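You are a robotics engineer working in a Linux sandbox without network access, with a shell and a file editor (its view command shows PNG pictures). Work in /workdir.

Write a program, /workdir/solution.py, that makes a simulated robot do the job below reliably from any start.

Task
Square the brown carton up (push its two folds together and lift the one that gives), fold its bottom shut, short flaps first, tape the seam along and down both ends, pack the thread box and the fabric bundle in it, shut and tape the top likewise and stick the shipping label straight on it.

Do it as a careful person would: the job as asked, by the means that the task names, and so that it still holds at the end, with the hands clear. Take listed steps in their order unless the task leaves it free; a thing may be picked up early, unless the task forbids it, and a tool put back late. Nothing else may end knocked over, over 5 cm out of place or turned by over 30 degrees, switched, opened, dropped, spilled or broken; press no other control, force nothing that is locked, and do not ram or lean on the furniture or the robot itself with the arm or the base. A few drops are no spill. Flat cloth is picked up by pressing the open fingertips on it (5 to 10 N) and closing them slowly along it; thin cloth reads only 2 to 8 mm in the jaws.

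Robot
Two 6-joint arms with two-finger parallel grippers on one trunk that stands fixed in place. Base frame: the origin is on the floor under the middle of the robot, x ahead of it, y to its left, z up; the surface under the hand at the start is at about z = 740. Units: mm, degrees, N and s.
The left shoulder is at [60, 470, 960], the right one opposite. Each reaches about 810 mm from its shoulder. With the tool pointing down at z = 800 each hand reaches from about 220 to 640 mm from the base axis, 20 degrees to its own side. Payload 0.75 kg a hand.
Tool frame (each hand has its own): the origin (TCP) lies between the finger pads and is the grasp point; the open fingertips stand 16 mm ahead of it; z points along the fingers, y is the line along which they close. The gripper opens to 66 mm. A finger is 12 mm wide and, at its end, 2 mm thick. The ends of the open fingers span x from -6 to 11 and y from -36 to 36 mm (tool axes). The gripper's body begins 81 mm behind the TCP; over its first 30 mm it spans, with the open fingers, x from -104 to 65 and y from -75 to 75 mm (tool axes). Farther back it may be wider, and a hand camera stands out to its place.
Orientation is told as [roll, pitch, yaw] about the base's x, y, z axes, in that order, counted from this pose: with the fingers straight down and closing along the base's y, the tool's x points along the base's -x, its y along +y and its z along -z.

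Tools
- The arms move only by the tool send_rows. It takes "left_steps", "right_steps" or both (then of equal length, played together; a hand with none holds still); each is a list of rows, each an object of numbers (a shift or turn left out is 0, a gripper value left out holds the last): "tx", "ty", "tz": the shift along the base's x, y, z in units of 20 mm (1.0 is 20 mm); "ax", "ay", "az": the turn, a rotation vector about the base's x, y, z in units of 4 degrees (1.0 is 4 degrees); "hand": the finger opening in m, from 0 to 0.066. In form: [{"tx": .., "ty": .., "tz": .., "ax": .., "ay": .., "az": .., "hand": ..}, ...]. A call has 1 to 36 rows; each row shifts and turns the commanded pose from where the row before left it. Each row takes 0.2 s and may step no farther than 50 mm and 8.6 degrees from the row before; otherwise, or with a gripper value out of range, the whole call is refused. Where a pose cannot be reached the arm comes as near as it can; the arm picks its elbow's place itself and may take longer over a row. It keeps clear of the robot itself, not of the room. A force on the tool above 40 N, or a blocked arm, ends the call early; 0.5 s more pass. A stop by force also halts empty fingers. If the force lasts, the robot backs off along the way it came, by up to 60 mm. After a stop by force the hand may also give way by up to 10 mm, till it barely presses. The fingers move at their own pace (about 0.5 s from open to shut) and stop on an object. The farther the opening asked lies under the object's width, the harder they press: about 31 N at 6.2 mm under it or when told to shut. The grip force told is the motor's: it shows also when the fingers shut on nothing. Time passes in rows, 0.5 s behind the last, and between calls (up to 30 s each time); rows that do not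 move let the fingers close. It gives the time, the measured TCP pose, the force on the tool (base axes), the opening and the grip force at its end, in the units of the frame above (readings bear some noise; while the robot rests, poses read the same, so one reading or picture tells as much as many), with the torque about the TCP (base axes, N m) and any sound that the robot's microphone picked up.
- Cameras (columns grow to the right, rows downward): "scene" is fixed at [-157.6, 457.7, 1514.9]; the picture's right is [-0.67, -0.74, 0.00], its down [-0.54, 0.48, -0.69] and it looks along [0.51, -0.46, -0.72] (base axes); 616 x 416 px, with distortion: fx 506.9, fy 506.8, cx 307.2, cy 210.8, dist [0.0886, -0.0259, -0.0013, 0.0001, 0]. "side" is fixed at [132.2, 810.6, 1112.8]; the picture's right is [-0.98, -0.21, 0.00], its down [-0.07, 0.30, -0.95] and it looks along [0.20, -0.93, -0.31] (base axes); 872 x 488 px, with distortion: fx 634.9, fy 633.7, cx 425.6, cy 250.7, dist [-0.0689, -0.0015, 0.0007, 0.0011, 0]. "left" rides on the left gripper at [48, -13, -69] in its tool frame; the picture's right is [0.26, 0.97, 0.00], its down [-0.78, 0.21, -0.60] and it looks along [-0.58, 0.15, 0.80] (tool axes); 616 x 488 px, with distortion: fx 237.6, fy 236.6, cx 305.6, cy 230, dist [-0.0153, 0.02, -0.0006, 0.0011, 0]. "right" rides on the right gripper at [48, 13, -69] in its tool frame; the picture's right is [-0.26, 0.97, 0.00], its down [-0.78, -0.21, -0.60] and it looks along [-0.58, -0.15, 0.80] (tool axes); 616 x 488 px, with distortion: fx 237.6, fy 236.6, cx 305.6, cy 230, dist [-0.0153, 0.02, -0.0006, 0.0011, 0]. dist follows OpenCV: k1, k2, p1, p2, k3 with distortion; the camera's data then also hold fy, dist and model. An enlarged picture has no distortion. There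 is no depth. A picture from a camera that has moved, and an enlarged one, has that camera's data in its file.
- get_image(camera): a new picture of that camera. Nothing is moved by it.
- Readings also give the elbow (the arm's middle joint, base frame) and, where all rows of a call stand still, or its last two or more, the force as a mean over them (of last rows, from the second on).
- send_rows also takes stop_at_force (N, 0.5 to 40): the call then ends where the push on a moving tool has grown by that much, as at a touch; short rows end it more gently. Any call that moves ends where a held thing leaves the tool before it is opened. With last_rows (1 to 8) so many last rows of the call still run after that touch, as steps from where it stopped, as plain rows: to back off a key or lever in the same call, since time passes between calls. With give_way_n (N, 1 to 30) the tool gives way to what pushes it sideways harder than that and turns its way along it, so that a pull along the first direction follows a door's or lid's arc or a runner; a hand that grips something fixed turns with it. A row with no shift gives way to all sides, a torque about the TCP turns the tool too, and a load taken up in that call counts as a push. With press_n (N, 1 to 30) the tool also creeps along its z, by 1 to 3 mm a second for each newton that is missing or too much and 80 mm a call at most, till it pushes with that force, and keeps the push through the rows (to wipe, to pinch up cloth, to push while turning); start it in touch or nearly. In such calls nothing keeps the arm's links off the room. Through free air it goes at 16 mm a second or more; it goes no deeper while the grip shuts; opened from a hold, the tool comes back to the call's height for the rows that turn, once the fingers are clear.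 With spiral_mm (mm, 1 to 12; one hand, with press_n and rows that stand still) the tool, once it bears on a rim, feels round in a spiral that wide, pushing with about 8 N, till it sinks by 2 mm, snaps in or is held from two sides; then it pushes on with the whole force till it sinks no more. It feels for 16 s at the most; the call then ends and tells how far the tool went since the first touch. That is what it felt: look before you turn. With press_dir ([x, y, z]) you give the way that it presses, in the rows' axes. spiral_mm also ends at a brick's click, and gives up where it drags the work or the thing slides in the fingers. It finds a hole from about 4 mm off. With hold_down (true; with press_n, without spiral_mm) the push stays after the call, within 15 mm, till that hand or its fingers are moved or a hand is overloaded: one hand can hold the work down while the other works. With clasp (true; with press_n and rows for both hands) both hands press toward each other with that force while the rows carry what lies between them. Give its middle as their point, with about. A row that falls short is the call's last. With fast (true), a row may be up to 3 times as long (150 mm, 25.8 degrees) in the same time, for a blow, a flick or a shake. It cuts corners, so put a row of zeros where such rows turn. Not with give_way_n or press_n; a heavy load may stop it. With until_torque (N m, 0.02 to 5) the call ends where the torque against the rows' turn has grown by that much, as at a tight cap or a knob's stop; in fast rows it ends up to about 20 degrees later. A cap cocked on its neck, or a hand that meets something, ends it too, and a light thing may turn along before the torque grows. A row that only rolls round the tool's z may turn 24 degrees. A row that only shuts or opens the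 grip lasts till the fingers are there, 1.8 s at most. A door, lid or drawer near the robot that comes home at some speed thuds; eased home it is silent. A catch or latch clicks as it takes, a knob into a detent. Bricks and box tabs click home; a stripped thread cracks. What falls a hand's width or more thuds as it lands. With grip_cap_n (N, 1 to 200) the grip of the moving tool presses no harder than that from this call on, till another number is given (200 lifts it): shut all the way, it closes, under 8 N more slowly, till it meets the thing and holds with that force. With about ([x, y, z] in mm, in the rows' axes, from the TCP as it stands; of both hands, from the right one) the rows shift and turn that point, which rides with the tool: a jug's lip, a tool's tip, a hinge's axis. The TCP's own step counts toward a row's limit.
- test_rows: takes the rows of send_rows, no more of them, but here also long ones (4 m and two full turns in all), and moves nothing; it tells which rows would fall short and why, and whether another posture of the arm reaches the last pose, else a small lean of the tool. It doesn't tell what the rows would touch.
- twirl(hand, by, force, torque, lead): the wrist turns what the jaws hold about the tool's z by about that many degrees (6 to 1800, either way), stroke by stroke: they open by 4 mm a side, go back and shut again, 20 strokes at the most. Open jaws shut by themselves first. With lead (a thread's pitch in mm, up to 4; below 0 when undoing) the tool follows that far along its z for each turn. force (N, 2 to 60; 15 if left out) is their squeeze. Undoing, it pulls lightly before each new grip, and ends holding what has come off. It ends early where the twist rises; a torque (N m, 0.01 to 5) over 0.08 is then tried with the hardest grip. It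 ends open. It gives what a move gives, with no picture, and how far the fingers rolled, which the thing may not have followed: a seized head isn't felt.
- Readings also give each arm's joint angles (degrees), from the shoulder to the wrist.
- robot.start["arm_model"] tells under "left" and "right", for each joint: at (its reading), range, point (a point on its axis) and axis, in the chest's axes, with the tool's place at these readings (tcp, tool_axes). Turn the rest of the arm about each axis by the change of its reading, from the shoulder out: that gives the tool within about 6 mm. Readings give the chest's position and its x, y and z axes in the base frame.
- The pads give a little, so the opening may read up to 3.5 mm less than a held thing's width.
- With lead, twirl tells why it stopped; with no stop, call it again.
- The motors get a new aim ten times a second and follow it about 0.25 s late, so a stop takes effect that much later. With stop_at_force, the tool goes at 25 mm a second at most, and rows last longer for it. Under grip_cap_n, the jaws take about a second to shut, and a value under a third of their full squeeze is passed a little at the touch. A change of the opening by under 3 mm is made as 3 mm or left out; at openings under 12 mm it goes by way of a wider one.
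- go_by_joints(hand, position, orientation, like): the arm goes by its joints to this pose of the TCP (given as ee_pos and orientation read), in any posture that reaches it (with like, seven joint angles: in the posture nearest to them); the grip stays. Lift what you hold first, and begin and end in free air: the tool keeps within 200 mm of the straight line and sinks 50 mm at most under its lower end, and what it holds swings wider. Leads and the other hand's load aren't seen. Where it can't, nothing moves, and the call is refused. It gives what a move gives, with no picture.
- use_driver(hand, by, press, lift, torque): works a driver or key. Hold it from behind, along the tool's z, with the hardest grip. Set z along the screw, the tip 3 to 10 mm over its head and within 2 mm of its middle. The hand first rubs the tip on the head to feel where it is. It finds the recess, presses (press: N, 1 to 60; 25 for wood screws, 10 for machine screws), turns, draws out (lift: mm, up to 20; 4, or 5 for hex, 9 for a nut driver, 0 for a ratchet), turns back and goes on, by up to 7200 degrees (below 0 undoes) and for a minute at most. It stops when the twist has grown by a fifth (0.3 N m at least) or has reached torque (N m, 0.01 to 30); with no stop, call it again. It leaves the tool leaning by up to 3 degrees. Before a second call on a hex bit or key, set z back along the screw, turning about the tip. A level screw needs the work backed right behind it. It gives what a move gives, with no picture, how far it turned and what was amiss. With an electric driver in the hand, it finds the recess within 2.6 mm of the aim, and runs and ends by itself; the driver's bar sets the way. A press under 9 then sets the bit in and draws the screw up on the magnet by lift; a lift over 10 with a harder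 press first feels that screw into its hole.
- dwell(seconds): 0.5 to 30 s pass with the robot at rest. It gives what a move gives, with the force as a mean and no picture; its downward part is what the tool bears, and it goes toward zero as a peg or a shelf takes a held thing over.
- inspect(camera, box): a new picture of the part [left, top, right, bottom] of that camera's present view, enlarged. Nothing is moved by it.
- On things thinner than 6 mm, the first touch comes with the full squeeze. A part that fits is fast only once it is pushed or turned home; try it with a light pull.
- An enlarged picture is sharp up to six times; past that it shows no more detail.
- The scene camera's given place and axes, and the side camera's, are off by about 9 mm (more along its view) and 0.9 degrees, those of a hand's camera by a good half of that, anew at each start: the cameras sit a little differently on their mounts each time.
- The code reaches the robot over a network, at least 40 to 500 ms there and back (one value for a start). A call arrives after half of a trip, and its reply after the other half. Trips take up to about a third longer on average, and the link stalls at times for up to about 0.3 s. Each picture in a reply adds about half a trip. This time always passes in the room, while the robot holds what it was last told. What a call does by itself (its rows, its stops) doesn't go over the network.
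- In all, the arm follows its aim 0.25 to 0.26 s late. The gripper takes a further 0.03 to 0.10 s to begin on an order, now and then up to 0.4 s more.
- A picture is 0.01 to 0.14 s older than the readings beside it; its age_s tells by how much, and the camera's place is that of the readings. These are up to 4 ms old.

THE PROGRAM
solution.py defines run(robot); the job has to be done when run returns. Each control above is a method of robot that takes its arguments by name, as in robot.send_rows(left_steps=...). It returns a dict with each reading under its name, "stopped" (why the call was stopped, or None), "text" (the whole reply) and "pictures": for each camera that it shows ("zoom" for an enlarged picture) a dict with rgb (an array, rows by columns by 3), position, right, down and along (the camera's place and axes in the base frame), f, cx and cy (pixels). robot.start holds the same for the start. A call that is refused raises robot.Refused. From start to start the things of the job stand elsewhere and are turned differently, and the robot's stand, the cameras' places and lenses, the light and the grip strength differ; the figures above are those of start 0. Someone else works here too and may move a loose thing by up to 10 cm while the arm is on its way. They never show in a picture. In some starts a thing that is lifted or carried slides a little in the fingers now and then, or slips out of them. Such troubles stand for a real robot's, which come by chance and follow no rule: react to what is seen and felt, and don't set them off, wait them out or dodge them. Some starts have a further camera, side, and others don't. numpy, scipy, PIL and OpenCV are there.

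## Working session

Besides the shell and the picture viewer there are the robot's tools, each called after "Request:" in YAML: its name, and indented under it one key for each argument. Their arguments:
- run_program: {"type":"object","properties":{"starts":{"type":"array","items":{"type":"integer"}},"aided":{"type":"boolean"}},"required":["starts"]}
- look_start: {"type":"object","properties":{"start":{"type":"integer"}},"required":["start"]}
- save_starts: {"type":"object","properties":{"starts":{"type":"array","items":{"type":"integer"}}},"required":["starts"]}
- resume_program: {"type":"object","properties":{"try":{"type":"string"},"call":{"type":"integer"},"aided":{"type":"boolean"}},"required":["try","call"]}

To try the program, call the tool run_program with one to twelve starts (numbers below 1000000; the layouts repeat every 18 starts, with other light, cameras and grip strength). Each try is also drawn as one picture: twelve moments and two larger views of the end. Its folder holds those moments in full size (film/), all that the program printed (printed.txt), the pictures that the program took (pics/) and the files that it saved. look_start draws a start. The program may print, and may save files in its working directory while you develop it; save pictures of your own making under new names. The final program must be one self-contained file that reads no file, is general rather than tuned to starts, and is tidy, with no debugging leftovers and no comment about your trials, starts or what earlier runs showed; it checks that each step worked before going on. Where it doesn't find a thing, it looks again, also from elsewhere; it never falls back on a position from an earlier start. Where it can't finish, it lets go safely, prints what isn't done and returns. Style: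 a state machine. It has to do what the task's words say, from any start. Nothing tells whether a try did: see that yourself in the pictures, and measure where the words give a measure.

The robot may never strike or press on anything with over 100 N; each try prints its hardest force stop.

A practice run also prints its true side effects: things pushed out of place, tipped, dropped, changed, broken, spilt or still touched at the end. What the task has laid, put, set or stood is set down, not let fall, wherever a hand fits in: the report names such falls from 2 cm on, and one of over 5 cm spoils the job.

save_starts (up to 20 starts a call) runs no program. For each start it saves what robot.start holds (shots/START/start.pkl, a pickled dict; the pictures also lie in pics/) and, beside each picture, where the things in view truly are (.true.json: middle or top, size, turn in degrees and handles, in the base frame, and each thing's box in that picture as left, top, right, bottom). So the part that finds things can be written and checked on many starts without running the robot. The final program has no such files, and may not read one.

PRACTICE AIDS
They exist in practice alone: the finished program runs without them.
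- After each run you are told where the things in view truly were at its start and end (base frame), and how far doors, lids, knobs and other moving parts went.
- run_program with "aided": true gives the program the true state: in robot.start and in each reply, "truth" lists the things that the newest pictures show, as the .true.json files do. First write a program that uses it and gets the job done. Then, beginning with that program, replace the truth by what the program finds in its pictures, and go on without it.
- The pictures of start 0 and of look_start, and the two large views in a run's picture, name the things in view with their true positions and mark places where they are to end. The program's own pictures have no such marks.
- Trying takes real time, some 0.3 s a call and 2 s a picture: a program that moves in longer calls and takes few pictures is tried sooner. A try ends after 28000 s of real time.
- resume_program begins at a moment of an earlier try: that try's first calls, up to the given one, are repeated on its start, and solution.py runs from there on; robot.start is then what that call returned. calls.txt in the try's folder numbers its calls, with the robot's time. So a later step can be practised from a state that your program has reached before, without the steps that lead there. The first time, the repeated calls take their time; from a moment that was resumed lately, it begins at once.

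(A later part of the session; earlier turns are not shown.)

```bash
cd /workdir; cat src/c_things.py src/d_view.py
```

```text
# ---------------------------------------------------------------- the things of the job

CARD = 3.5                      # thickness of the carton's board
HALF = vec(105, 75)             # half the inner length and width
HEIGHT = 101.0                  # of the walls
FLAP = 76.0
# A standing carton's frame has its origin level with the upper hinges, x along the seam and away from the robot.
# Each upper flap: its turn about z, the hinge's distance and height, half its length.
FLAPS = {"left": (0, 75, 0, 102), "right": (180, 75, 0, 102), "far": (-90, 105, -4, 72), "near": (90, 105, -4, 72)}


def flap(name, angle):
    """A flap's frame: x along its hinge, y out through it, z to its edge. It is upright at 0 and shut at 90."""
    spin, out, height, _ = FLAPS[name]
    return Pose(R=rz(spin)) @ Pose((0, out, height), rx(angle))


# The tape gun's frame has its origin in its middle, x along the handle to the nose and z up as it lies.
ROLLER = vec(141.5, -50.5, 0)
ROLLER_RADIUS = 12.0
GUN_WEIGHT, GUN_BALANCE = 4.0, vec(20, 0, 0)
NOSE_DOWN = np.array([[0, 1.0, 0], [0, 0, -1], [-1, 0, 0]])  # its axes, upright over the seam, in the carton's frame


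# What a camera is to find is given as flat, convex faces: an array of faces by corners by coordinates.

def box_faces(low, high):
    return block(low, high)[[[0, 1, 3, 2], [4, 6, 7, 5], [0, 4, 5, 1], [2, 3, 7, 6], [1, 5, 7, 3]]]


def carton_faces(wall, upper, lower=0.0):
    """The standing carton with its short walls at this angle to the long ones, and its flaps at these angles."""
    slant, faces = vec(cos(wall), sin(wall), 0), []
    for (spin, _, height, half), angle in zip(FLAPS.values(), upper):
        long, side = height == 0, cos(spin) - sin(spin)
        along, out = (EX, side * EY) if long else (slant, side * vec(sin(wall), -cos(wall), 0))
        hinge = side * (HALF[1] * slant if long else HALF[0] * EX) + CARD / 2 * out
        top, bottom = hinge + height * EZ, hinge - (HEIGHT + height) * EZ
        for a, b, width in ((top + out, bottom + out, half + 5.5),
                            (top, top + FLAP * (cos(angle) * EZ - sin(angle) * out), half),
                            (bottom, bottom - FLAP * (cos(lower) * EZ + sin(lower) * out), half)):
            faces.append([a - width * along, a + width * along, b + width * along, b - width * along])
    return np.array(faces)


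def standing_faces(values, end):
    """Values: x, y, yaw, the walls' angle and the upper flaps' angles."""
    height = TABLE + HEIGHT + (FLAP - 1 if end == "bottom" else CARD / 2)
    return flat_pose(*values[:3], height)(carton_faces(values[3], values[4:], 90.0 * (end == "top")))


def tube_faces(values):
    """The carton on a long wall. Values: x and y of that wall's middle, the yaw of its bore and the walls' angle."""
    wall = values[3]
    middle = Pose((-HEIGHT / 2, -HALF[1] * cos(wall), CARD + HALF[1] * sin(wall)), axes(-EX, x=-EY))
    return (flat_pose(*values[:3]) @ middle)(carton_faces(wall, np.zeros(4)))


def tipped_faces(values):
    """The taped carton on a short wall. Values: x and y of its middle, and the yaw of its bottom."""
    mouth = Pose((-HEIGHT / 2, 0, HALF[0] + CARD), axes(-EX, x=EZ))
    return (flat_pose(*values[:3]) @ mouth)(carton_faces(90, values[3:], 90))


def gun_faces():
    """The gun's red parts: its handle and the hub of its roll."""
    handle = box_faces((-153, -27, -16), (-23, -7, 16))
    return np.vstack([handle[:, [0, 1, 2, 3] + [3] * 16], [drum(36, 9.5, 36, 24, 24)[::2]]])


THINGS = {  # colour, height of its frame, faces, the turn after which it looks the same
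    "thread box": ("teal", TABLE, box_faces((-62.5, -26, 0), (62.5, 26, 44)), 180),
    "fabric bundle": ("red", TABLE, np.vstack([box_faces((19, -27, 31), (65, 27, 38)), box_faces((-65, -27, 31), (-19, 27, 38))]), 180),
    "tape gun": ("red", TABLE + 29, gun_faces(), 360),
    "label": ("white", TABLE + 75, box_faces((-57, -38, 0), (57, 38, 0))[4:], 180)}


def finger_faces(opening, back=36.0, shape=(-4.0, 8.0, -0.15, 0.2, 0.42)):
    """Both fingers, from their tips so far back, in the tool's frame."""
    low, high, under, over, flare = shape
    tip = [(x, y, TIP) for x in (low, high) for y in (0, 2)]
    base = [(x, y, TIP - back) for x in (low + under * back, high + over * back) for y in (0, 2 + flare * back)]
    finger = (np.array(base + tip) + (0, opening / 2, 0))[[[0, 1, 5, 4], [2, 3, 7, 6], [0, 2, 6, 4], [1, 3, 7, 5]]]
    return np.vstack([finger, finger * (1, -1, 1)])
# ---------------------------------------------------------------- fitting faces to pictures

def ramp(values, low, high):
    return np.clip((values - low) / (high - low), 0, 1)


def sample(image, points):
    """The image's values at an array of rows by columns of points."""
    points = points.astype(np.float32)
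    return cv2.remap(image, points[..., 0], points[..., 1], cv2.INTER_LINEAR, borderMode=cv2.BORDER_REPLICATE)


def mount_of(hand):
    """Where a hand's camera is meant to sit, in the tool's frame."""
    side = SIDE[hand]
    return Pose((48, -13 * side, -69), axes((-0.58, 0.155 * side, 0.8), x=vec(0.26 * side, 0.97, 0)))


class View:
    """A hand camera's picture without its distortion, told apart by colours."""

    def __init__(self, picture, hand, opening, mount):
        self.f, self.centre = picture["f"], vec(picture["cx"], picture["cy"])
        lens = np.array([[self.f, 0, self.centre[0]], [0, self.f, self.centre[1]], [0, 0, 1]])
        given = lens * [[1, 1, 1], [1, picture.get("fy", self.f) / self.f, 1], [1, 1, 1]]
        rgb = cv2.undistort(np.array(picture["rgb"]), given, np.array(picture.get("dist", np.zeros(5)), float), None, lens)
        self.size = vec(rgb.shape[1], rgb.shape[0])
        self.tool = Pose(picture["position"], axes(picture["along"], x=vec(*picture["right"]))) @ mount_of(hand).inv()
        self.camera = self.tool @ mount
        red, green, blue = np.moveaxis(np.log(cv2.GaussianBlur(rgb.astype(np.float32), (0, 0), 0.7) + 8), 2, 0)
        light, warmth, redness = (red + green + blue) / 3, red - blue, red - green
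        grey = (np.abs(warmth) < 0.3) & (np.abs(redness) < 0.2) & (light > 4.4)
        if grey.mean() > 0.03:
            warmth, redness = warmth - np.median(warmth[grey]), redness - np.median(redness[grey])
        self.shades = np.dstack([light, warmth, redness])
        self.colours = {"brown": ramp(warmth, 0.28, 0.55) * ramp(redness, 0.85, 0.65), "red": ramp(redness, 0.55, 0.85),
                        "teal": ramp(redness, -0.2, -0.45), "white": ramp(light, 4.4, 5.3) * ramp(np.abs(warmth), 0.6, 0.4),
                        "black": ramp(light, 4.55, 4.15) * ramp(np.abs(warmth), 0.6, 0.35)}
        self.fingers = cv2.dilate(self.paint(mount.inv()(finger_faces(opening, 62))), np.ones((9, 9), np.uint8)) > 0
        self.rgb = rgb

    def project(self, points):
        """Where points of the camera's frame lie in the picture."""
        return self.centre + self.f * points[..., :2] / np.maximum(points[..., 2:], 4)

    def paint(self, faces):
        mask = np.zeros(self.size[::-1].astype(int), np.uint8)
        for face in self.project(faces):
            cv2.fillConvexPoly(mask, np.round(face * 16).astype(np.int32), 1, shift=4)
        return mask

    def hidden(self, colour):
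        """Where a thing of this colour could be behind the robot."""
        if colour == "black":
            return np.zeros(self.fingers.shape, np.float32)
        return (self.fingers | (self.colours["black"] > 0.6) & (colour != "white")).astype(np.float32)

    def depth(self, faces, points):
        """How far off the nearest of the faces is behind each of these points of the picture."""
        rays = np.column_stack([(points - self.centre) / self.f, np.ones(len(points))])
        normals = np.cross(faces[:, 1] - faces[:, 0], faces[:, 2] - faces[:, 1])
        offsets = np.sum(normals * faces[:, 0], axis=1)
        sides = np.cross(faces, np.roll(faces, -1, axis=1)) * np.sign(offsets)[:, None, None]
        slopes = normals @ rays.T
        inside = (sides @ rays.T >= 0).all(axis=1) & (slopes != 0)
        return np.where(inside, offsets[:, None] / np.where(inside, slopes, 1), np.inf).min(axis=0)

    def edges(self, faces):
        """Points on the visible edges: their shares of the corners, places, normals, and whether they are outline."""
        corners = faces.reshape(-1, 3)
        index = np.arange(len(corners)).reshape(faces.shape[:2])
        a, b = index.ravel(), np.roll(index, -1, axis=1).ravel()
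        length = np.linalg.norm(self.project(corners[a]) - self.project(corners[b]), axis=1)
        counts = np.ceil(np.minimum(length / 7, 60)).astype(int)
        a, b = np.repeat(a, counts), np.repeat(b, counts)
        share = np.concatenate([(np.arange(n) + 0.5) / max(n, 1) for n in counts])[:, None]
        spots = corners[a] + share * (corners[b] - corners[a])
        points = self.project(spots)
        normals = (self.project(spots + 1e-3 * (corners[b] - corners[a])) - points) @ [[0, -1], [1, 0]]
        normals /= np.linalg.norm(normals, axis=1, keepdims=True) + 1e-12
        here, before, behind = self.depth(faces, np.vstack([points, points + 2.5 * normals, points - 2.5 * normals])).reshape(3, -1)
        before, behind = np.isfinite(before), np.isfinite(behind)
        keep = (spots[:, 2] > 25) & (here > spots[:, 2] - 5) & (before | behind) & (np.abs(points - self.size / 2) < self.size / 2 - 9).all(axis=1)
        normals[before] *= -1
        return (a[keep], b[keep], share[keep]), points[keep], normals[keep], (before != behind)[keep]

    def steps(self, colour, points, normals, outline, reach):
        """How much like an edge the picture is at each pixel along the normals; nan where that can't be seen."""
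        spots = points[:, None] + np.arange(-reach - 2, reach + 3)[:, None] * normals[:, None]
        like, shades, hidden = (sample(image, spots) for image in (self.colours[colour], self.shades, self.hidden(colour)))

        def drop(v):
            return (v[:, :-4] + 1.5 * v[:, 1:-3] - 1.5 * v[:, 3:-1] - v[:, 4:]) / 2.5

        contrast = np.minimum(np.linalg.norm(drop(shades), axis=2), 0.7)
        steps = np.where(outline[:, None], np.minimum(drop(like) + 0.5 * contrast, 3 * drop(like)),
                         1.5 * contrast * np.maximum(like[:, :-4], like[:, 4:]))
        return np.where(hidden[:, :-4] + hidden[:, 2:-2] + hidden[:, 4:] > 0.3, np.nan, steps)

    def match(self, faces, colour):
        """How well faces in the camera's frame explain the picture: the sum of the evidence, and the outline's share that is found."""
        _, points, normals, outline = self.edges(faces)
        if not len(points):
            return 0.0, 0.0
        steps = self.steps(colour, points, normals, outline, 1).max(axis=1)
        seen = np.isfinite(steps)
        area = ((2 * self.colours[colour] - 1) * (1 - self.hidden(colour)))[self.paint(faces) > 0].sum()
        return area / 80 + np.sum(np.minimum(steps[seen], 0.7) - 0.14), np.sum(steps[seen & outline] > 0.25) / (np.sum(seen & outline) + 4)


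def fit(shape, values, spreads, views, colour, play=(2.0, 0.7), reaches=(16, 12, 8, 5, 4, 3)):
    """Moves a shape's edges onto those in the pictures.

    shape(values) gives its faces; the values may change by about their spreads, and each camera may be off by
    about the play, in mm and degrees. Returns the values and the cameras that fit best.
    """
    count = len(values)
    spreads = np.r_[spreads, np.tile(np.repeat(play, 3), len(views))]
    change = np.zeros(len(spreads))

    def result(change):
        real = change * spreads
        return values + real[:count], [view.camera @ Pose(off[:3], turn(off[3:])) for view, off in zip(views, real[count:].reshape(-1, 6))]

    for reach in reaches:
        trials = [result(c) for c in np.vstack([change, change + 1e-3 * np.eye(len(change))])]
        shapes = [shape(v) for v, _ in trials[:count + 1]]
        shapes += shapes[:1] * (len(trials) - len(shapes))
        slopes, misses, weights = [], [], []
        for k, view in enumerate(views):
            local = np.array([cameras[k].inv()(faces) for (_, cameras), faces in zip(trials, shapes)])
            (a, b, share), points, normals, outline = view.edges(local[0])
            if not len(points):
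                continue
            steps = np.nan_to_num(view.steps(colour, points, normals, outline, reach + 1))
            inner = steps[:, 1:-1]
            peaks = np.where((inner >= steps[:, :-2]) & (inner >= steps[:, 2:]), inner, 0)
            best = np.argmax(np.minimum(peaks, 0.6) * (1 - 0.6 * np.abs(np.arange(-reach, reach + 1)) / reach), axis=1)
            rows = np.arange(len(best))
            before, peak, behind = (steps[rows, best + i] for i in range(3))
            corners = local.reshape(len(local), -1, 3)
            moved = np.sum((view.project(corners[:, a] + share * (corners[:, b] - corners[:, a])) - points) * normals, axis=2)
            slopes.append(moved[1:].T / 1e-3)
            misses.append(best - reach + np.clip(0.5 * (before - behind) / np.minimum(before - 2 * peak + behind, -1e-3), -0.5, 0.5))
            weights.append(ramp(peaks[rows, best], 0.1, 0.4) * np.where(outline, 0.25, 0.1 if reach < 10 else 0.02))
        if slopes:
            slopes, misses, weights, step = np.vstack(slopes), np.concatenate(misses), np.concatenate(weights), 0 * change
            for scale in (reach, reach / 2, reach / 3, reach / 4):
                weighted = slopes.T * weights / (1 + ((misses - slopes @ step) / scale) ** 2)
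                step = np.linalg.solve(weighted @ slopes + np.eye(len(change)), weighted @ misses - change)
            change = change + step
    return result(change)


def judge(faces, views, cameras, colour):
    """The evidence for the faces in all views, and the share of their outline that is found."""
    evidence, found = np.transpose([view.match(camera.inv()(faces), colour) for view, camera in zip(views, cameras)])
    return evidence.sum(), found.mean()


def candidates(faces, views, colour, low, high, yaws, count=3):
    """The likeliest x, y and yaw, within a part of the table, of faces that are given at x, y and yaw 0."""
    middles = faces.mean(axis=1, keepdims=True)
    corners = faces[:, ::max(1, faces.shape[1] // 4)]
    inner = np.vstack([middles[:, 0], (middles + 0.75 * (corners - middles)).reshape(-1, 3)])
    hull = cv2.convexHull(faces.reshape(-1, 3)[:, :2].astype(np.float32))[:, 0]
    rim = np.vstack([hull + share * (np.roll(hull, 1, axis=0) - hull) for share in (0, 0.33, 0.67)])
    rim = rim + 16 * (rim - hull.mean(axis=0)) / np.linalg.norm(rim - hull.mean(axis=0), axis=1, keepdims=True)
    outer = np.column_stack([rim, np.full(len(rim), faces[..., 2].min())])
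    places = np.array([(x, y, 0) for x in np.arange(low[0], high[0], 10) for y in np.arange(low[1], high[1], 10)])
    scores = np.zeros((len(yaws), len(places)))
    for view in views:
        hidden = view.hidden(colour)
        like = np.pad(view.colours[colour] * (1 - hidden) + 0.35 * hidden, 1, constant_values=0.35)
        for score, yaw in zip(scores, yaws):
            seen = sample(like, 1 + view.project(view.camera.inv()(places[:, None] + np.vstack([inner, outer]) @ rz(yaw).T)))
            score += seen[:, :len(inner)].mean(axis=1) - seen[:, len(inner):].mean(axis=1)
    found = []
    for _ in range(count):
        k, i = np.unravel_index(scores.argmax(), scores.shape)
        found.append(vec(*places[i, :2], yaws[k]))
        scores[np.ix_(np.abs(wrap(yaws - yaws[k])) < 25, np.linalg.norm(places - places[i], axis=1) < 40)] = -9
    return found


def vantage(target, azimuth, elevation, distance):
    """The tool pose from which a hand's camera sees the target just over the fingertips."""
    back = rz(azimuth) @ (cos(elevation), 0, sin(elevation))
    R = axes(-back, x=rz(azimuth) @ (sin(elevation), 0, -cos(elevation))) @ ry(17)
    return Pose(target + distance * back - R @ (48, 0, -69), R)
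```

```bash
cd /workdir; cat src/f_open.py src/g_shut.py
```

```text
# ---------------------------------------------------------------- squaring the carton up

LEFT_FOLD = HALF[0] + 2.0  # the flat carton's edges, in its lying frame
RIGHT_FOLD = -HALF[0] - 2 * HALF[1] - 2.0
# A push opens the carton only if the fingertips' edges meet the folds level with the creases.
SQUEEZES = ((16, 4.2, 17), (17, 3.2, 20), (14, 5.2, 20))  # the left hand's lean, the right one's height, the push


def right_corner(wall):
    """Where the right fold is, in the lying frame, with the short walls raised by this angle."""
    return vec(0, -HALF[0] - 2 * HALF[1] * cos(wall), CARD + 2 * HALF[1] * sin(wall))


def opening_place(job):
    """Where the flat carton has room for the hands at both folds."""
    return flat_pose(np.clip(job.eyes.label().p[0] - 112, 372, 430), 22, 0)


def look_at_tube(job):
    """Sees how far the carton is squared up."""
    job.lying, job.wall = job.eyes.tube()
    if job.wall > 8:
        return stand_tube if job.wall > 85 else square_up
    job.opening_place = job.opening_place or opening_place(job)
    return snap_open if max(job.lying.gap(job.opening_place) / vec(14, 7)) < 1 else place_flat


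def place_flat(job):
    """Drags the flat carton under both hands' fingertips to where there is room to open it."""
    arms, lying, goal = job.arms, job.lying, job.opening_place
    middle = Pose((0, -HALF[1], 0))

    def finger(hand, pose, height=0.0, push=0.0):
        spot = (pose @ middle)((0, 115 * SIDE[hand], 9 + height))
        return tool(spot, leaning(vec(-0.5, SIDE[hand], 0), 16, -EX)).pushing(-push * EZ)

    start, end = lying @ middle, goal @ middle
    way = [Pose(start.toward(end, min(1, 2 * s)).p, start.toward(end, s).R) @ middle.inv() for s in np.linspace(0, 1, 9)]
    arms.travel({h: finger(h, lying, 25) for h in HANDS}, grips=dict.fromkeys(HANDS, 0))
    job.must(arms.move({h: [finger(h, lying), finger(h, lying, push=5)] for h in HANDS}, step=9), "met something over the carton")
    job.note("pressed")
    job.must(arms.move({h: [finger(h, pose, push=5) for pose in way] for h in HANDS}, step=12), "could not drag the carton")
    job.note("dragged")
    arms.move({h: [finger(h, goal), finger(h, goal, 40)] for h in HANDS})
    return look_at_tube


def snap_open(job):
    """Pushes the two folds together and lifts the right one, which gives, until the walls rise."""
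    arms, lying = job.arms, job.lying
    across = lying.R[:, 1]
    lean, hover, hardest = SQUEEZES[job.retries % len(SQUEEZES)]

    def on_edge(hand, y, angle):
        outward = SIDE[hand] * EY
        return lying @ tool((0, y + SIDE[hand] * 12 * cos(angle), 0), leaning(outward, angle, outward), (8, 0, TIP))

    beside = {"left": on_edge("left", LEFT_FOLD + 11, lean), "right": on_edge("right", RIGHT_FOLD - 8, 17)}
    arms.travel({h: p.shifted(24 * EZ) for h, p in beside.items()}, grips=dict.fromkeys(HANDS, 0))
    arms.shift(dict.fromkeys(HANDS, -18 * EZ), step=8)
    job.must(arms.feel(dict.fromkeys(HANDS, -EZ), 30), "did not feel the table")
    job.note("down")
    right = arms.aim["right"].shifted(hover * EZ)
    arms.move({"left": arms.aim["left"].shifted(4 * EZ - 2 * across), "right": right.shifted(6 * EZ)}, step=8)
    arms.move({"left": arms.aim["left"].shifted(-3 * EZ - 6 * across), "right": right}, step=4)
    arms.trim("right", EZ, 0.7)
    job.must(arms.feel({"left": -across}, 44, 4), "did not feel the folds")
    job.note("in")
    left = arms.aim["left"].shifted(-EZ)

    def squeeze(stations, **options):
        """Takes the right fold to these angles of the walls with these pushes; the left hand leans out of their way."""
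        leans = [np.interp(wall, (35, 62), (0, 24 - lean)) for wall, _ in stations]
        return arms.move({"left": [left.turned(-more * lying.R[:, 0], left((8, 0, TIP))).pushing(-0.7 * push * across - 5 * EZ)
                                   for more, (_, push) in zip(leans, stations)],
                          "right": [right.shifted(lying.R @ (right_corner(wall) - right_corner(0))).pushing(push * across)
                                    for wall, push in stations]}, **options)

    job.must(squeeze(((0, 3), (0, 9), (4.2, 13), (4.2, hardest), (4.5, hardest)), rows=3), "the folds do not give")
    job.note("snap")
    job.must(squeeze(((9, hardest - 2), (16, 11), (25, 8), (35, 7)), step=9), "the folds do not give")
    job.note("35")
    highest = 63 if arms.lead("right") @ across < 6 else 35
    job.must(squeeze([(wall, 6) for wall in range(35, highest + 1, 4)], step=14), "the walls do not rise")
    job.note("70")
    squeeze([(wall, 2 - (highest - wall) / 12) for wall in range(highest - 11, 7, -11)], step=22)
    arms.shift({"left": 10 * across + 50 * EZ, "right": -15 * across + 60 * EZ})
    return look_at_tube


def square_up(job):
    """Bends the walls far past upright, so that they spring back to square."""
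    arms, lying, first = job.arms, job.lying, job.wall
    across = lying.R[:, 1]
    level = dict.fromkeys(HANDS, 0.0)  # how much higher than seen each hand has felt its support

    def slid(wall):
        """The carton goes to the right as it narrows, which makes room for the left hand."""
        room = np.clip(lying.p[1] + 80, 0, 2 * HALF[1] * (cos(first) - cos(np.clip(wall, first, max(first, 75)))))
        return lying @ Pose((0, -room, 0))

    def corner(wall, push=0.0, down=0.0, height=0.0):
        """The open right hand astride the upper right corner, one fingertip on the top."""
        reach = WIDE / cos(20) if wall < 70 else WIDE * (cos(20) + sin(20) * cos(wall) / sin(wall))
        spot = right_corner(wall) + (0, reach - CARD * sin(wall), CARD + level["right"] + height)
        return (slid(wall) @ tool(spot, leaning(-EY, 20, -EX), (2, WIDE / 2, TIP))).pushing(lying.R @ (0, push, -down))

    def blocking(wall, gap=0.0, height=2.0):
        """The left fingertips at the foot of the left wall, which keep the carton from sliding."""
        lean = np.interp(wall, (40, 88), (15, 44))
        pose = slid(wall) @ tool((0, LEFT_FOLD + 3 + gap, level["left"] + height), leaning(EY, lean, -EX), (2, 0, TIP))
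        return pose.pushing(-np.clip(wall / 20, 1, 4) * (gap == 0) * across)

    arms.travel({"left": blocking(first, 12, 24), "right": corner(first, height=24).shifted(-20 * across)},
                grips={"left": 0, "right": WIDE})
    job.must(arms.move({"left": blocking(first, 12, 6), "right": corner(first, height=9).shifted(-20 * across)}, step=8),
             "met something beside the carton")
    job.must(arms.feel({"left": -EZ}, 27), "did not feel the table")
    level["left"] = arms.aim["left"].p[2] - blocking(first, 12, 0).p[2]
    arms.move({"left": [blocking(first, 12, 8), blocking(first, 8, 3)]}, step=4)
    job.note("under")
    walls = np.linspace(first, 86, 15)
    job.must(arms.move({"left": [blocking(a) for a in walls], "right": [corner(a, np.interp(a, (20, 60), (1, 3)), 0, 9) for a in walls]},
                       step=12, spin=4), "the walls do not rise")
    job.note("86")
    job.must(arms.feel({"right": -EZ}, 27), "did not feel the carton's top")
    level["right"] = arms.aim["right"].p[2] - corner(86).p[2]
    job.must(arms.move({"left": blocking(90), "right": corner(90, 3, 17)}, step=4), "the walls do not rise")
    job.note("90")
    job.must(arms.move({"left": [blocking(90, 14, 14), blocking(90, 30, 50), blocking(40, 90, 170).shifted(slid(90).p - slid(40).p)]},
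                       step=16), "the left hand is caught")
    job.note("left gone")
    job.must(arms.move({"right": [corner(a, 3, np.interp(a, (100, 135), (17, 10))) for a in range(95, 136, 5)]}, step=8),
             "the walls do not bend")
    job.robot.dwell(seconds=3)
    job.note("135")
    arms.move({"right": [corner(a, height=9).shifted(-5 * across) for a in range(130, 79, -10)]}, step=14)
    arms.shift({"right": lying.R @ (0, -40, 50)})
    return look_at_tube


def stand_tube(job):
    """Stands the square tube up with its bottom flaps on top."""
    lying = job.lying
    goal = flat_pose(np.clip(lying.p[0] - 22, 345, 385), 0, 0)
    holds = side_flap_holds(HALF[0], 39, 30, 19)
    stand_up(job, lying.shifted((HALF[1] + CARD) * EZ), holds, HEIGHT / 2 + FLAP, HALF[1] + CARD, goal)
    return look_at_carton
# ---------------------------------------------------------------- shutting an end

def work_place(height):
    """Where the standing carton is in easy reach of both hands and of the tape gun."""
    return flat_pose(*((396, -50) if height > TABLE + HEIGHT + FLAP / 2 else (418, -42)), -23, height)


def astray(box, distance, angle):
    """Whether the carton stands farther than that from the work place."""
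    return max(box.gap(work_place(box.p[2])) / vec(distance, angle)) > 1


def look_at_carton(job):
    """Sees how far the standing carton's upper end is shut."""
    job.box, job.flaps = box, flaps = job.eyes.carton()
    long, short = [flaps[h] for h in HANDS], [flaps["near"], flaps["far"]]
    if job.end in job.taped and min(long) > 80:
        return turn_over if job.end == "bottom" else take_label
    job.taped.discard(job.end)
    if min(long) > 50:
        return hold_shut
    if max(long) > 18:
        return fold_long_flaps
    if max(long) > -12 or astray(box, 35, 12):
        return place_carton
    if job.end == "top" and len(job.packed) < len(GOODS):
        return pack
    return fold_long_flaps if min(short) > 64 else fold_short_flaps


def long_flap_pinch(hand, angle):
    """A hand's hold on the upper edge of the long flap on its side."""
    x, tilt = {"left": (-35, 35), "right": (20, 0)}[hand]
    upright = Pose((x, SIDE[hand] * (HALF[1] + CARD / 2), 57), axes((sin(tilt), 0, -cos(tilt)), x=-EX))
    return flap(hand, angle) @ flap(hand, 0).inv() @ upright


def place_carton(job):
    """Carries the open carton to the work place by its long flaps and bends them out of the way."""
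    arms, box, angles = job.arms, job.box, job.flaps
    splay = {"left": -10, "right": -14}
    holds = {h: long_flap_pinch(h, min(splay[h], angles[h])) for h in HANDS}
    astride = {h: box @ Pose(long_flap_pinch(h, angles[h]).p, holds[h].R) for h in HANDS}
    above = {h: p.shifted(60 * EZ) for h, p in astride.items()}
    arms.travel(above, grips=dict.fromkeys(HANDS, WIDE))
    job.note("above")
    job.must(arms.move({h: [astride[h], box @ holds[h]] for h in HANDS}, step=10), "met something at the long flaps")
    arms.grip(dict.fromkeys(HANDS, 0), rows=5)
    job.note("pinched")
    job.must(min(arms.opening.values()) > 1, "missed a long flap")
    goal = work_place(box.p[2])
    way = [box.toward(goal, s).shifted(12 * EZ) for s in np.linspace(0, 1, 8)] + [goal.shifted(-3 * EZ)]
    job.must(arms.move({h: [p @ holds[h] for p in way] for h in HANDS}, step=14, spin=4), "could not carry the carton")
    job.note("carried")

    def bent(share):
        return {h: goal.shifted(-5 * EZ) @ long_flap_pinch(h, splay[h] + share * out) for h, out in (("left", -40), ("right", -56))}

    job.must(arms.move({h: [bent(s)[h] for s in np.linspace(0, 1, 11)] for h in HANDS}), "could not bend the flaps out")
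    job.robot.dwell(seconds=1.5)
    job.note("bent")
    arms.move({h: [bent(s)[h] for s in (0.8, 0.6, 0.4, 0.3)] for h in HANDS})
    arms.grip(dict.fromkeys(HANDS, 50))
    arms.shift({h: -50 * arms.at[h].R[:, 2] + 20 * EZ for h in HANDS})
    return look_at_carton


def short_flap_push(hand, angle):
    """Shut fingers on the outer face of a short flap: the left hand's on the near one, the right's on the far."""
    back = np.interp(angle, (105, 135), (0.34, 0.12))
    name, across, lean, roll = {"left": ("near", 5, (back, 0.09), 30), "right": ("far", 30, (-0.1, 0.53), -115)}[hand]
    spot = flap(name, angle)((0, CARD, 60)) + across * EY
    return tool(spot, axes((*lean, -1), x=rz(roll) @ EX), (2, 0, TIP))


def fold_short_flaps(job):
    """Bends both short flaps well past level, so that they stay nearly shut by themselves."""
    arms, box, angles = job.arms, job.box, job.flaps
    first = {"left": angles["near"] - 25, "right": angles["far"] - 25}
    deepest = 138 if job.end == "bottom" else 124
    outside = {h: box @ short_flap_push(h, first[h]) for h in HANDS}
    arms.travel({h: p.shifted(box.R @ (0, 40 * SIDE[h], 50)) for h, p in outside.items()}, grips=dict.fromkeys(HANDS, 0))
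    job.note("above")
    job.must(arms.move(outside, step=14), "met something beside the short flaps")
    arms.move({h: [box @ short_flap_push(h, a) for a in np.linspace(first[h], deepest, 16)] for h in HANDS}, step=11)
    job.robot.dwell(seconds=3)
    job.note("deep")
    arms.move({h: [box @ short_flap_push(h, a) for a in (120, 100, 80, 60)] for h in HANDS}, step=14)
    arms.shift({h: -80 * arms.aim[h].R[:, 2] for h in HANDS})
    return look_at_carton


def right_flap_push(angle, x=45.0):
    """The right hand's shut fingers on the outer face of the right flap."""
    return tool(flap("right", angle)((-x, CARD, 52)), leaning(-EY, 22, -EY))


def astride_seam(angle=90.0):
    """The open left hand with one fingertip on the left flap; once that is shut, the other is on the right one."""
    return tool(flap("left", angle)((-55, CARD, 60 - angle / 8)), leaning(-EX, 50, EX), (-4, -WIDE / 2, TIP))


def fold_long_flaps(job):
    """The right hand holds the short flaps down until the left flap covers them; then the right flap follows."""
    arms, box, angles = job.arms, job.box, job.flaps
    tilt, covered = (80, 75) if job.end == "bottom" else (61, 63)
    first, uncovered = angles["left"], angles["left"] < 18

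    def between(height, aside=0.0):
        return box @ tool((0, 13 - aside, height), leaning(-EY, 22, -EY))

    def edge(angle, back=0.0):
        return box @ flap("left", angle) @ Pose((-88 - back, CARD / 2, 52), axes((sin(tilt), 0, -cos(tilt)), x=EZ))

    beside = box @ right_flap_push(angles["right"], -25).shifted(-50 * EY)
    arms.travel({"right": between(105, 25) if uncovered else beside.shifted(60 * EZ), "left": edge(first, 70).shifted(70 * EZ)},
                grips=dict.fromkeys(HANDS, WIDE))
    job.must(arms.move({"right": between(40) if uncovered else arms.aim["right"], "left": edge(first, 50)}, step=15),
             "met something over the flaps")
    arms.settle(HANDS)
    job.note("above")
    job.must(arms.move({"right": between(-24) if uncovered else arms.aim["right"], "left": edge(first)}, step=7),
             "could not press the short flaps down")
    arms.grip({"left": 0})
    job.note("down")
    job.must(arms.opening["left"] > 1, "missed the left flap")
    job.must(arms.move({"left": [edge(a).shifted(-5 * EZ) for a in np.linspace(first, 55, 12)]}, step=6), "the left flap jams")
    job.note("B55")
    if uncovered:
        job.must(arms.move({"right": [between(20, 20), between(115, 45)]}), "the right hand is caught")
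    arms.move({"left": [edge(a).shifted(-6 * EZ) for a in (60, covered)], "right": [beside.shifted(75 * EZ), beside.shifted(60 * EZ)]},
              step=15, grips={"right": 0})
    job.note("B75")
    job.must(arms.move({"right": beside}, step=15), "met something beside the right flap")
    way = [box @ right_flap_push(a, np.interp(a, (55, 85), (-25, 45))).shifted(-2 * EZ) for a in np.linspace(angles["right"], 85, 14)]
    job.must(arms.move({"right": way + [(box @ right_flap_push(90)).pushing(-8 * EZ)]}, step=12), "the right flap jams")
    job.note("A90")
    arms.grip({"left": 20})
    arms.move({"left": edge(covered, 48).shifted(14 * EZ)}, step=10)
    job.note("left out")
    above = box @ astride_seam(15).shifted(25 * EZ)
    arms.move({"left": [above.shifted(box.R @ (-80, 0, 5)), above]}, step=15, grips={"left": WIDE})
    arms.settle(["left"])
    job.must(arms.move({"left": [box @ astride_seam(a) for a in range(15, 91, 15)]}, step=8), "the left flap jams")
    return hand_over


def hold_shut(job):
    """Puts both hands back on long flaps that have stayed nearly shut."""
    arms = job.arms
    holds = {"left": job.box @ astride_seam(), "right": (job.box @ right_flap_push(90)).pushing(-8 * EZ)}
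    arms.travel({h: Pose(p.p + 70 * EZ, p.R) for h, p in holds.items()}, grips={"left": WIDE, "right": 0})
    job.must(arms.move(holds, step=10), "could not press the flaps down")
    return hand_over


def hand_over(job):
    """Slides the carton to the work place under both hands, if need be, and leaves the left one holding it shut."""
    arms, box = job.arms, job.box
    if astray(box, 20, 6):
        way = [box.toward(work_place(box.p[2]), s) for s in np.linspace(0, 1, 8)]
        job.must(arms.move({"left": [(p @ astride_seam()).pushing(-8 * EZ) for p in way],
                            "right": [(p @ right_flap_push(90)).pushing(-8 * EZ) for p in way]}, step=8), "could not slide the carton")
        box = way[-1]
    job.must(arms.move({"left": (box @ astride_seam()).pushing(-17 * EZ)}), "could not hold the carton")
    arms.move({"right": box @ right_flap_push(90).shifted((0, -40, 70))})
    job.note("held")
    job.box, flaps = job.eyes.carton(["right"])
    job.must(min(flaps[h] for h in HANDS) > 80, "a long flap is not shut")
    job.must(not astray(job.box, 45, 13), "the carton is out of the tape gun's reach")
    return take_gun
```

```bash
cd /workdir; cat src/h_tape.py src/i_pack.py src/j_label.py src/z_run.py
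```

```text
# ---------------------------------------------------------------- taping

def gun_hold(pitch, tcp=(-48, -17, 5)):
    """The tool in the gun's frame: on the handle, with the camera toward the nose."""
    return Pose(tcp, ry(-pitch) @ DOWN @ rz(180))


def rollable(hand, pose, limit=171.0):
    """The pose, rolled just enough about the fingers for the wrist to reach it."""
    roll = inverse(hand, pose)[5]
    return pose @ Pose(R=rz(-SIDE[hand] * (np.clip(roll, -limit, limit) - roll)))


def rolling(hold, box, x, z, tilt, y=0.0, push=(0, 0)):
    """The hand's pose with the roller's middle x along the seam and z over the top, pushing along and up.

    Under load the gun twists a little about the fingers.
    """
    gun = box @ Pose((x, y, z + CARD), ry(tilt) @ NOSE_DOWN) @ Pose(-ROLLER)
    hand = gun @ hold
    force = box.R @ (push[0], 0, push[1])
    load = hand.pushing(force, gun(ROLLER)).push + hand.pushing(GUN_WEIGHT * EZ, gun(GUN_BALANCE)).push
    twist = np.clip(0.007 * load[3:] @ hand.R[:, 2], -6, 6)
    return (hand @ Pose(R=rz(twist))).pushing(force, gun(ROLLER))


def gun_aloft(job):
    """Two poses high over the gun's place: as it was picked up, and turned for the seam."""
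    high = rollable("right", job.gun_home @ gun_hold(5)).shifted(230 * EZ)
    return high, Pose(high.p + 40 * EZ, axes(-EZ, y=rolling(job.gun_hold, work_place(0), 0, 0, 0).R[:, 1]))


def take_gun(job):
    """Picks the tape gun up; in a light grip it tips, nose down, until its handle rests against the hand."""
    arms = job.arms
    lying = job.eyes.gun_lying()
    job.gun_home = job.gun_home or lying
    grip = rollable("right", lying @ gun_hold(5))
    arms.travel({"right": grip.shifted(70 * EZ)}, grips={"right": 56})
    job.note("pregrasp")
    job.must(arms.move({"right": grip}, step=9), "met something at the tape gun")
    arms.grip({"right": 0}, rows=7, grip_cap_n=12)
    job.note("gripped")
    job.must(arms.opening["right"] > 15, "missed the tape gun")
    arms.carry("right", GUN_WEIGHT, gun_hold(52).inv()(GUN_BALANCE))
    arms.shift({"right": 230 * EZ}, step=14)
    arms.grip({"right": 0}, grip_cap_n=200)
    job.note("up")
    job.gun_hold = job.eyes.gun_hold()
    return tape_seam


def tape_seam(job):
    """Rolls one strip up the far end, along the seam and down the near end, and cuts it off.

    The tape rips as it is laid and snaps as it is cut. A strip that did not sound so is not counted.
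    """
    arms, box, faults = job.arms, job.box, []
    end = HALF[0] + CARD + ROLLER_RADIUS
    holding = (box @ astride_seam()).pushing(-17 * EZ)

    def roll(*stations, step=5):
        """Each station: x, z and tilt of the roller, and its push along and up, which the left hand counters."""
        right = [rolling(job.gun_hold, box, x, z, tilt, push=push) for x, z, tilt, *push in stations]
        left = [holding.pushing(holding.push[:3] - 0.6 * along * (abs(along) > 2) * box.R[:, 0]) for *_, along, _ in stations]
        if not arms.move({"left": left, "right": right}, step=step, spin=3):
            faults.append("the tape gun was stopped on the carton")

    def stick(x, z, tilt, way, pushes):
        """Presses harder and harder till the tape is heard; gives that push."""
        for push in pushes:
            roll((x, z, tilt, *(push * vec(*way))))
            if "rip" in arms.sounds:
                break
        return push

    def listen(where):
        if "rip" not in arms.sounds or "snap" in arms.sounds:
            faults.append("the tape did not stick " + where)
        arms.sounds.clear()

    arms.swing({"right": gun_aloft(job)[1]})
    arms.swing({"right": rolling(job.gun_hold, box, end + 20, -10, -11, -150)})
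    job.must(arms.move({"right": rolling(job.gun_hold, box, end + 14, -48, -13)}, step=15), "met something behind the carton")
    arms.settle(["right"])
    job.note("ready")
    job.gun_hold = job.eyes.gun_hold()
    arms.sounds.clear()
    roll((end + 8, -48, -13, 0, 0), (end, -48, -13, 0, 0), step=6)
    force = 1.5 + stick(end, -48, -13, (-1, 0), (5, 6.5, 8, 9.5))
    job.note("on far")
    roll((end, -12, -15, -force, 0))
    arms.trim("right", EZ)
    job.note("far top")
    listen("to the far end")
    roll((end + 4, -6, -15, 0, 0), (end + 4, 24, -15, 0, 0), step=10)
    arms.settle(["right"])
    roll((99, 22, -15, 0, 0), step=10)
    arms.settle(["right"])
    job.note("over")
    arms.sounds[:] = [sound for sound in arms.sounds if sound != "rip"]
    roll((99, ROLLER_RADIUS, -15, 0, -11))
    flat = ROLLER_RADIUS - np.clip(arms.lead("right")[2], 0, 12)
    force = 1.5 + stick(99, flat, -15, (0, -1), (11, 13.5, 16, 18.5))
    job.note("on top")
    roll((60, flat, -15, -1, -force), (10, flat, -15, -1, -force), step=9)
    listen("along the seam")
    job.note("mid")

    side = box @ tool((0, 56, CARD), leaning(EY, 50, EY))
    arms.move({"left": Pose(holding.p + box.R @ (-30, 20, 50), holding.R)}, step=12)
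    arms.swing({"left": Pose(box((-80, 130, 80)), holding.toward(side, 0.5).R)})
    arms.swing({"left": side.shifted(box.R @ (0, 25, 45))})
    arms.move({"left": side.shifted(20 * EZ)})
    arms.settle(["left"])
    holding = side.pushing(-17 * EZ)
    arms.move({"left": holding}, step=8)
    job.note("side")

    roll((-60, flat, -18, -1, -force), (-103, flat, -26, -1, 0.5 - force), step=9)
    job.note("off")
    roll((-106, flat, -30, 0, 0), step=30)
    job.gun_hold = job.eyes.gun_hold()
    roll((-end - 10, 6, -45, 0, 0), (-end - 10, -13, -63, 0, 0), step=30)
    arms.settle(["right"])
    job.note("round")
    listen("along the seam")
    roll((-end, -13, -65, 0, 0), step=4)
    force = 1.5 + stick(-end, -13, -65, (1, 0), (5, 6.5, 8, 9.5))
    job.note("edge")
    roll((-end, -50, -65, force, 0))
    arms.trim("right", EZ, 5)
    job.note("wall")
    listen("to the near end")
    for station in ((-end, -50, -55, 0, 0), (-end - 1, -52, -26, 0, 0), (-end, -56, -16, 1, 0), (-end - 25, -75, -10, 0, 0)):
        if "snap" not in arms.sounds:
            roll(station)
    job.note("cut")
    arms.move({"right": [rolling(job.gun_hold, box, -end - 35, -55, -35), rolling(job.gun_hold, box, -end - 25, 40, -25, -60)]}, step=15)
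    arms.move({"right": rolling(job.gun_hold, box, -60, 50, -10, -190), "left": side.shifted(box.R @ (0, 50, 70))})
    if faults:
        print("The strip has to be laid again:", faults[0])
    else:
        job.taped.add(job.end)
    return return_gun


def return_gun(job):
    """Sets the gun's nose down where it lay and lowers its handle round that point."""
    arms = job.arms
    high, turned = gun_aloft(job)
    nose = job.gun_home((ROLLER[0] + ROLLER_RADIUS, 0, 0)) * (1, 1, 0) + (TABLE + 3) * EZ
    level = rollable("right", job.gun_home @ gun_hold(5, (-54, -18, 3)))

    def lowered(dip):
        return Pose(level.turned(job.gun_home.R @ (0, dip, 0), nose).p, level.R)

    arms.swing({"right": turned})
    arms.swing({"right": high})
    arms.move({"right": lowered(43).shifted(25 * EZ)})
    arms.settle(["right"])
    job.note("over")
    arms.move({"right": lowered(43)}, step=8, grips={"right": 0}, grip_cap_n=12)
    arms.carry("right", 1.5)
    job.must(arms.move({"right": [lowered(a) for a in range(40, -1, -4)]}, step=10), "could not lay the tape gun down")
    job.note("down")
    arms.carry("right", 0)
    arms.grip({"right": 50}, grip_cap_n=200)
    arms.shift({"right": -70 * level.R[:, 2] + 60 * EZ}, step=20)
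    job.note("laid")
    return look_at_carton
# ---------------------------------------------------------------- turning over and packing

def carry(job, holds, way, what):
    """Both hands take what they hold through the poses of its way."""
    job.must(job.arms.move({h: [pose @ holds[h] for pose in way] for h in HANDS}, step=14, spin=4), what)


def tipping(start, goal, reach, stand):
    """The way of a carton's middle while it is tipped by 90 degrees, near side up, just over the table.

    It reaches so far ahead of its middle, and stands so far under it.
    """
    way = []
    for angle in np.arange(0, 91, 7.5):
        pose = start.toward(goal, angle / 90) @ Pose(R=ry(angle))
        pose.p[2] = TABLE + reach * sin(angle) + stand * cos(angle) + 15
        way.append(pose)
    return way + [way[-1].shifted(-17 * EZ)]


def side_flap_holds(span, height, pitch, splay):
    """Both hands' holds, from the lying carton's middle, on the two upright flaps at its near end."""
    return {h: Pose((-106, SIDE[h] * (span + CARD / 2), height), axes((cos(pitch), 0, -sin(pitch)), x=-EZ))
            .turned(-SIDE[h] * splay * EZ, vec(-HEIGHT / 2, SIDE[h] * span, 0)) for h in HANDS}


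def stand_up(job, lying, holds, reach, stand, goal):
    """Stands the lying carton up on its far end."""
    arms = job.arms
    astride = {h: (lying @ holds[h]).shifted(lying.R @ (0, -SIDE[h] * 12, 0)) for h in HANDS}
    arms.travel({h: p.shifted(-55 * p.R[:, 2]) for h, p in astride.items()}, grips=dict.fromkeys(HANDS, WIDE))
    job.note("before")
    job.must(arms.move({h: [astride[h], lying @ holds[h]] for h in HANDS}, step=10), "met something at the flaps")
    arms.grip(dict.fromkeys(HANDS, 0), rows=5)
    job.note("pinched")
    job.must(min(arms.opening.values()) > 1, "missed a flap")
    carry(job, holds, tipping(lying, goal, reach, stand), "could not stand the carton up")
    job.note("stood")
    arms.grip(dict.fromkeys(HANDS, 50))
    arms.shift({h: 50 * EZ + goal.R @ (-15, 10 * SIDE[h], 0) for h in HANDS})


def turn_over(job):
    """Clasps the carton between the open hands and lays it on its far end."""
    arms = job.arms
    middle = job.box.shifted(-HEIGHT / 2 * EZ)
    way = tipping(middle, flat_pose(450, -30, -3), HALF[0] + CARD, HEIGHT / 2 + FLAP)
    for pose in way[:-1]:
        pose.p[2] += 3
    way[-1] = way[-2].shifted(-20 * EZ)

    def slanted(hand, slant):
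        side = SIDE[hand]
        return tool((-42, side * (HALF[1] + CARD), 4),
                    axes((sin(slant), -side * cos(slant), 0), x=-vec(cos(slant), side * sin(slant), 0)))

    first = {h: easiest(h, [middle], [slanted(h, s) for s in slants]) for h, slants in (("left", (28, 20, 36)), ("right", (10, 3, -4, 18)))}
    last = {"left": slanted("left", 28), "right": slanted("right", 20)}

    def clasp(hand, share, gap=0.0, push=0.0):
        pose = way[round(share * (len(way) - 1))] if share else middle
        outward = SIDE[hand] * pose.R[:, 1]
        return (pose @ first[hand].toward(last[hand], share)).shifted(gap * outward).pushing(-push * outward)

    arms.travel({h: clasp(h, 0, 35) for h in HANDS}, grips=dict.fromkeys(HANDS, 56))
    job.note("beside")
    job.must(arms.move({h: [clasp(h, 0), clasp(h, 0, push=9)] for h in HANDS}, step=8), "could not clasp the carton")
    job.note("clasped")
    job.must(arms.move({h: [clasp(h, s, push=9) for s in np.linspace(0.01, 1, len(way))] for h in HANDS}, step=12, spin=4),
             "could not tip the carton")
    job.note("tipped")
    arms.move({h: [clasp(h, 1), clasp(h, 1, 35)] for h in HANDS}, step=10)
    return stand_on_bottom


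def stand_on_bottom(job):
    lying = job.eyes.lying_box()
    stand_up(job, lying, side_flap_holds(HALF[1], 12, 20, 17), HEIGHT / 2 + CARD, HALF[0] + CARD, flat_pose(402, -30, -4))
    job.end = "top"
    return look_at_carton


GOODS = {"thread box": ("left", vec(125, 52, 44)), "fabric bundle": ("right", vec(130, 54, 38))}


def pack(job):
    """Lays the next of the goods into the carton, lengthwise against the wall across from the hand."""
    arms = job.arms
    name = next(n for n in GOODS if n not in job.packed)
    hand, size = GOODS[name]
    side = SIDE[hand]
    box = job.box
    hold = tool((0, 0, size[2] - 21), leaning(-EX, 12, -EX))
    thing = job.eyes.goods(name)
    if thing.R[:, 0] @ (thing.p - shoulder(hand)) < 0:
        thing = thing @ Pose(R=rz(180))
    arms.travel({hand: (thing @ hold).shifted(70 * EZ)}, grips={hand: WIDE})
    job.note("pregrasp")
    job.must(arms.move({hand: thing @ hold}, step=8), "met something at the " + name)
    arms.grip({hand: 0}, rows=5)
    job.note("gripped")
    job.must(arms.opening[hand] > 35, "missed the " + name)
    arms.carry(hand, 1.0)

    def inside(across, height, tilt):
        """The thing's underside so far across, and its lower edge so high over the floor."""
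        lift = CARD - HEIGHT + height + size[1] / 2 * sin(tilt)
        return box @ Pose((-3, -side * across, lift), rx(-side * tilt)) @ hold

    arms.travel({hand: inside(0, 195, 10)}, margin=55)
    job.note("carried")
    job.must(arms.move({hand: [inside(5, 95, 12), inside(42, 55, 20)]}, step=12), "could not get into the carton")
    job.must(arms.move({hand: inside(44, 8, 20)}, step=8), "could not lay the " + name + " down")
    job.note("in")
    arms.carry(hand, 0)
    arms.grip({hand: size[1] + 10})
    job.note("let go")
    arms.move({hand: [inside(32, 50, 20), inside(5, 110, 12), inside(0, 170, 10)]}, step=12)
    job.packed.append(name)
    return look_at_carton
# ---------------------------------------------------------------- the label

LABEL = vec(114, 76)  # its frame has its origin in its middle and x from the end that stands out of the feeder
PINCH = 14.0          # so much of it is between the fingers


def label_hold(slant, camera):
    """The left tool in the label's frame: the fingers over and under its free end."""
    ahead = rz(slant) @ (cos(25), 0, -sin(25))
    return tool((PINCH - LABEL[0] / 2, 0, 0), axes(ahead, x=camera * rz(slant) @ EY))


def label_place(box):
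    return box @ Pose((0, 30, CARD))


def take_label(job):
    """Pinches the end of the label that stands out and draws it off the feeder."""
    arms = job.arms
    box = job.box
    label = job.eyes.label()

    def merit(hold):
        poses = [label @ hold, (label @ hold).shifted(label.R @ (-110, 0, 30)), label_place(box) @ hold]
        return min(25, *(ease("left", p) for p in poses)) - abs(heading(hold.R[:, 2])) / 3

    hold = max((label_hold(s, c) for s in range(-30, 31, 10) for c in (1, -1)), key=merit)
    print("hold", I(heading(hold.R[:, 2])), I(hold.R[1, 0]), merit(hold))
    grip = label @ hold
    arms.travel({"left": grip.shifted(label.R @ (-50, 0, 8))}, grips={"left": 36})
    job.note("pregrasp")
    job.must(arms.move({"left": grip}, step=6), "met something at the label")
    arms.grip({"left": 0})
    job.note("pinched")
    arms.shift({"left": label.R @ (-50, 0, 6)}, step=6)
    job.note("half")
    arms.shift({"left": label.R @ (-50, 0, 25)}, step=8)
    job.note("drawn")
    arms.shift({"left": 70 * EZ})
    job.note("up")
    job.label_hold = hold
    return stick_label


def stick_label(job):
    """Lays the label down from its far end, holds it there while the left fingers leave it, and wipes it on."""
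    arms = job.arms
    box, _ = job.eyes.carton(["right"])
    place, hold = label_place(box), job.label_hold
    free = LABEL[0] - PINCH

    def lowered(angle):
        """The label, stuck at its far end, rising to the fingers at this angle."""
        return (place @ hold).shifted(place.R @ (free * (1 - cos(angle)), 0, free * sin(angle) + 2))

    def finger(x, y=0.0, height=0.0, push=0.0):
        return (place @ tool((x, y, height), leaning(-EY, 28, -EY))).pushing(-push * EZ)

    arms.move({"left": Pose(np.r_[arms.aim["left"].p[:2], lowered(42).p[2] + 45], arms.aim["left"].R)})
    arms.move({"left": lowered(42).shifted(30 * EZ)})
    arms.settle(["left"])
    job.note("label over")
    job.must(arms.move({"left": [lowered(a) for a in (42, 34, 26, 18, 11, 5)]}, step=7), "could not lay the label down")
    job.note("label laid")
    arms.travel({"right": finger(45, 0, 30)}, grips={"right": 0})
    job.must(arms.move({"right": [finger(45), finger(45, push=7), finger(0, push=7)]}, step=8), "could not press the label")
    job.note("pressed")
    arms.move({"left": lowered(5).shifted(7 * EZ)}, rows=4, grips={"left": 14})
    job.note("opened")
    arms.shift({"left": place.R @ (-35, 0, 3)}, step=5)
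    job.note("out")
    arms.shift({"left": place.R @ (-40, 70, 70)})
    strokes = [finger(-52, push=7), finger(-52, 0, 14)]
    for x, y in ((-52, 26), (-52, -26), (52, -26), (52, 26)):
        strokes += [finger(0, y / 3, 14), finger(0, y / 3, push=7), finger(x / 4, y, push=7), finger(x, y, push=7), finger(x, y, 14)]
    job.must(arms.move({"right": strokes}, step=14), "could not wipe the label on")
    job.note("wiped")
    arms.shift({"right": (0, -80, 70)})
    job.eyes.carton()
    return None
# ---------------------------------------------------------------- the state machine

def let_go(job, hands=HANDS):
    """Opens the fingers, draws the hands back along them and lifts them clear."""
    arms = job.arms
    for hand in hands:
        arms.carry(hand, 0)
    arms.move({h: Pose(arms.at[h].p, arms.at[h].R) for h in hands}, rows=4,
              grips={h: max(arms.opening[h], min(arms.opening[h] + 30, WIDE)) for h in hands}, grip_cap_n=200)
    for _ in range(2):
        if arms.shift({h: -45 * arms.at[h].R[:, 2] + 30 * EZ for h in hands}, step=12):
            break
    arms.settle(hands)


# After a trouble in a state: the hands that let go, and the state that follows.
AFTER_TROUBLE = {
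    **dict.fromkeys((look_at_tube, place_flat, snap_open, square_up, stand_tube), (HANDS, look_at_tube)),
    **dict.fromkeys((look_at_carton, place_carton, fold_short_flaps, fold_long_flaps, hold_shut, hand_over, turn_over, pack,
                     take_label), (HANDS, look_at_carton)),
    take_gun: (("right",), take_gun), stand_on_bottom: (HANDS, stand_on_bottom)}


class Job:
    """What the states share."""

    def __init__(self, robot, eyes):
        self.robot, self.arms = robot, Arms(robot)
        self.eyes = eyes(robot, self.arms)
        self.end, self.packed, self.taped, self.retries = "bottom", [], set(), 0
        self.lying = self.wall = self.opening_place = self.box = self.flaps = None
        self.gun_home = self.gun_hold = self.label_hold = None

    @staticmethod
    def must(worked, otherwise):
        if not worked:
            raise Trouble(otherwise)
```

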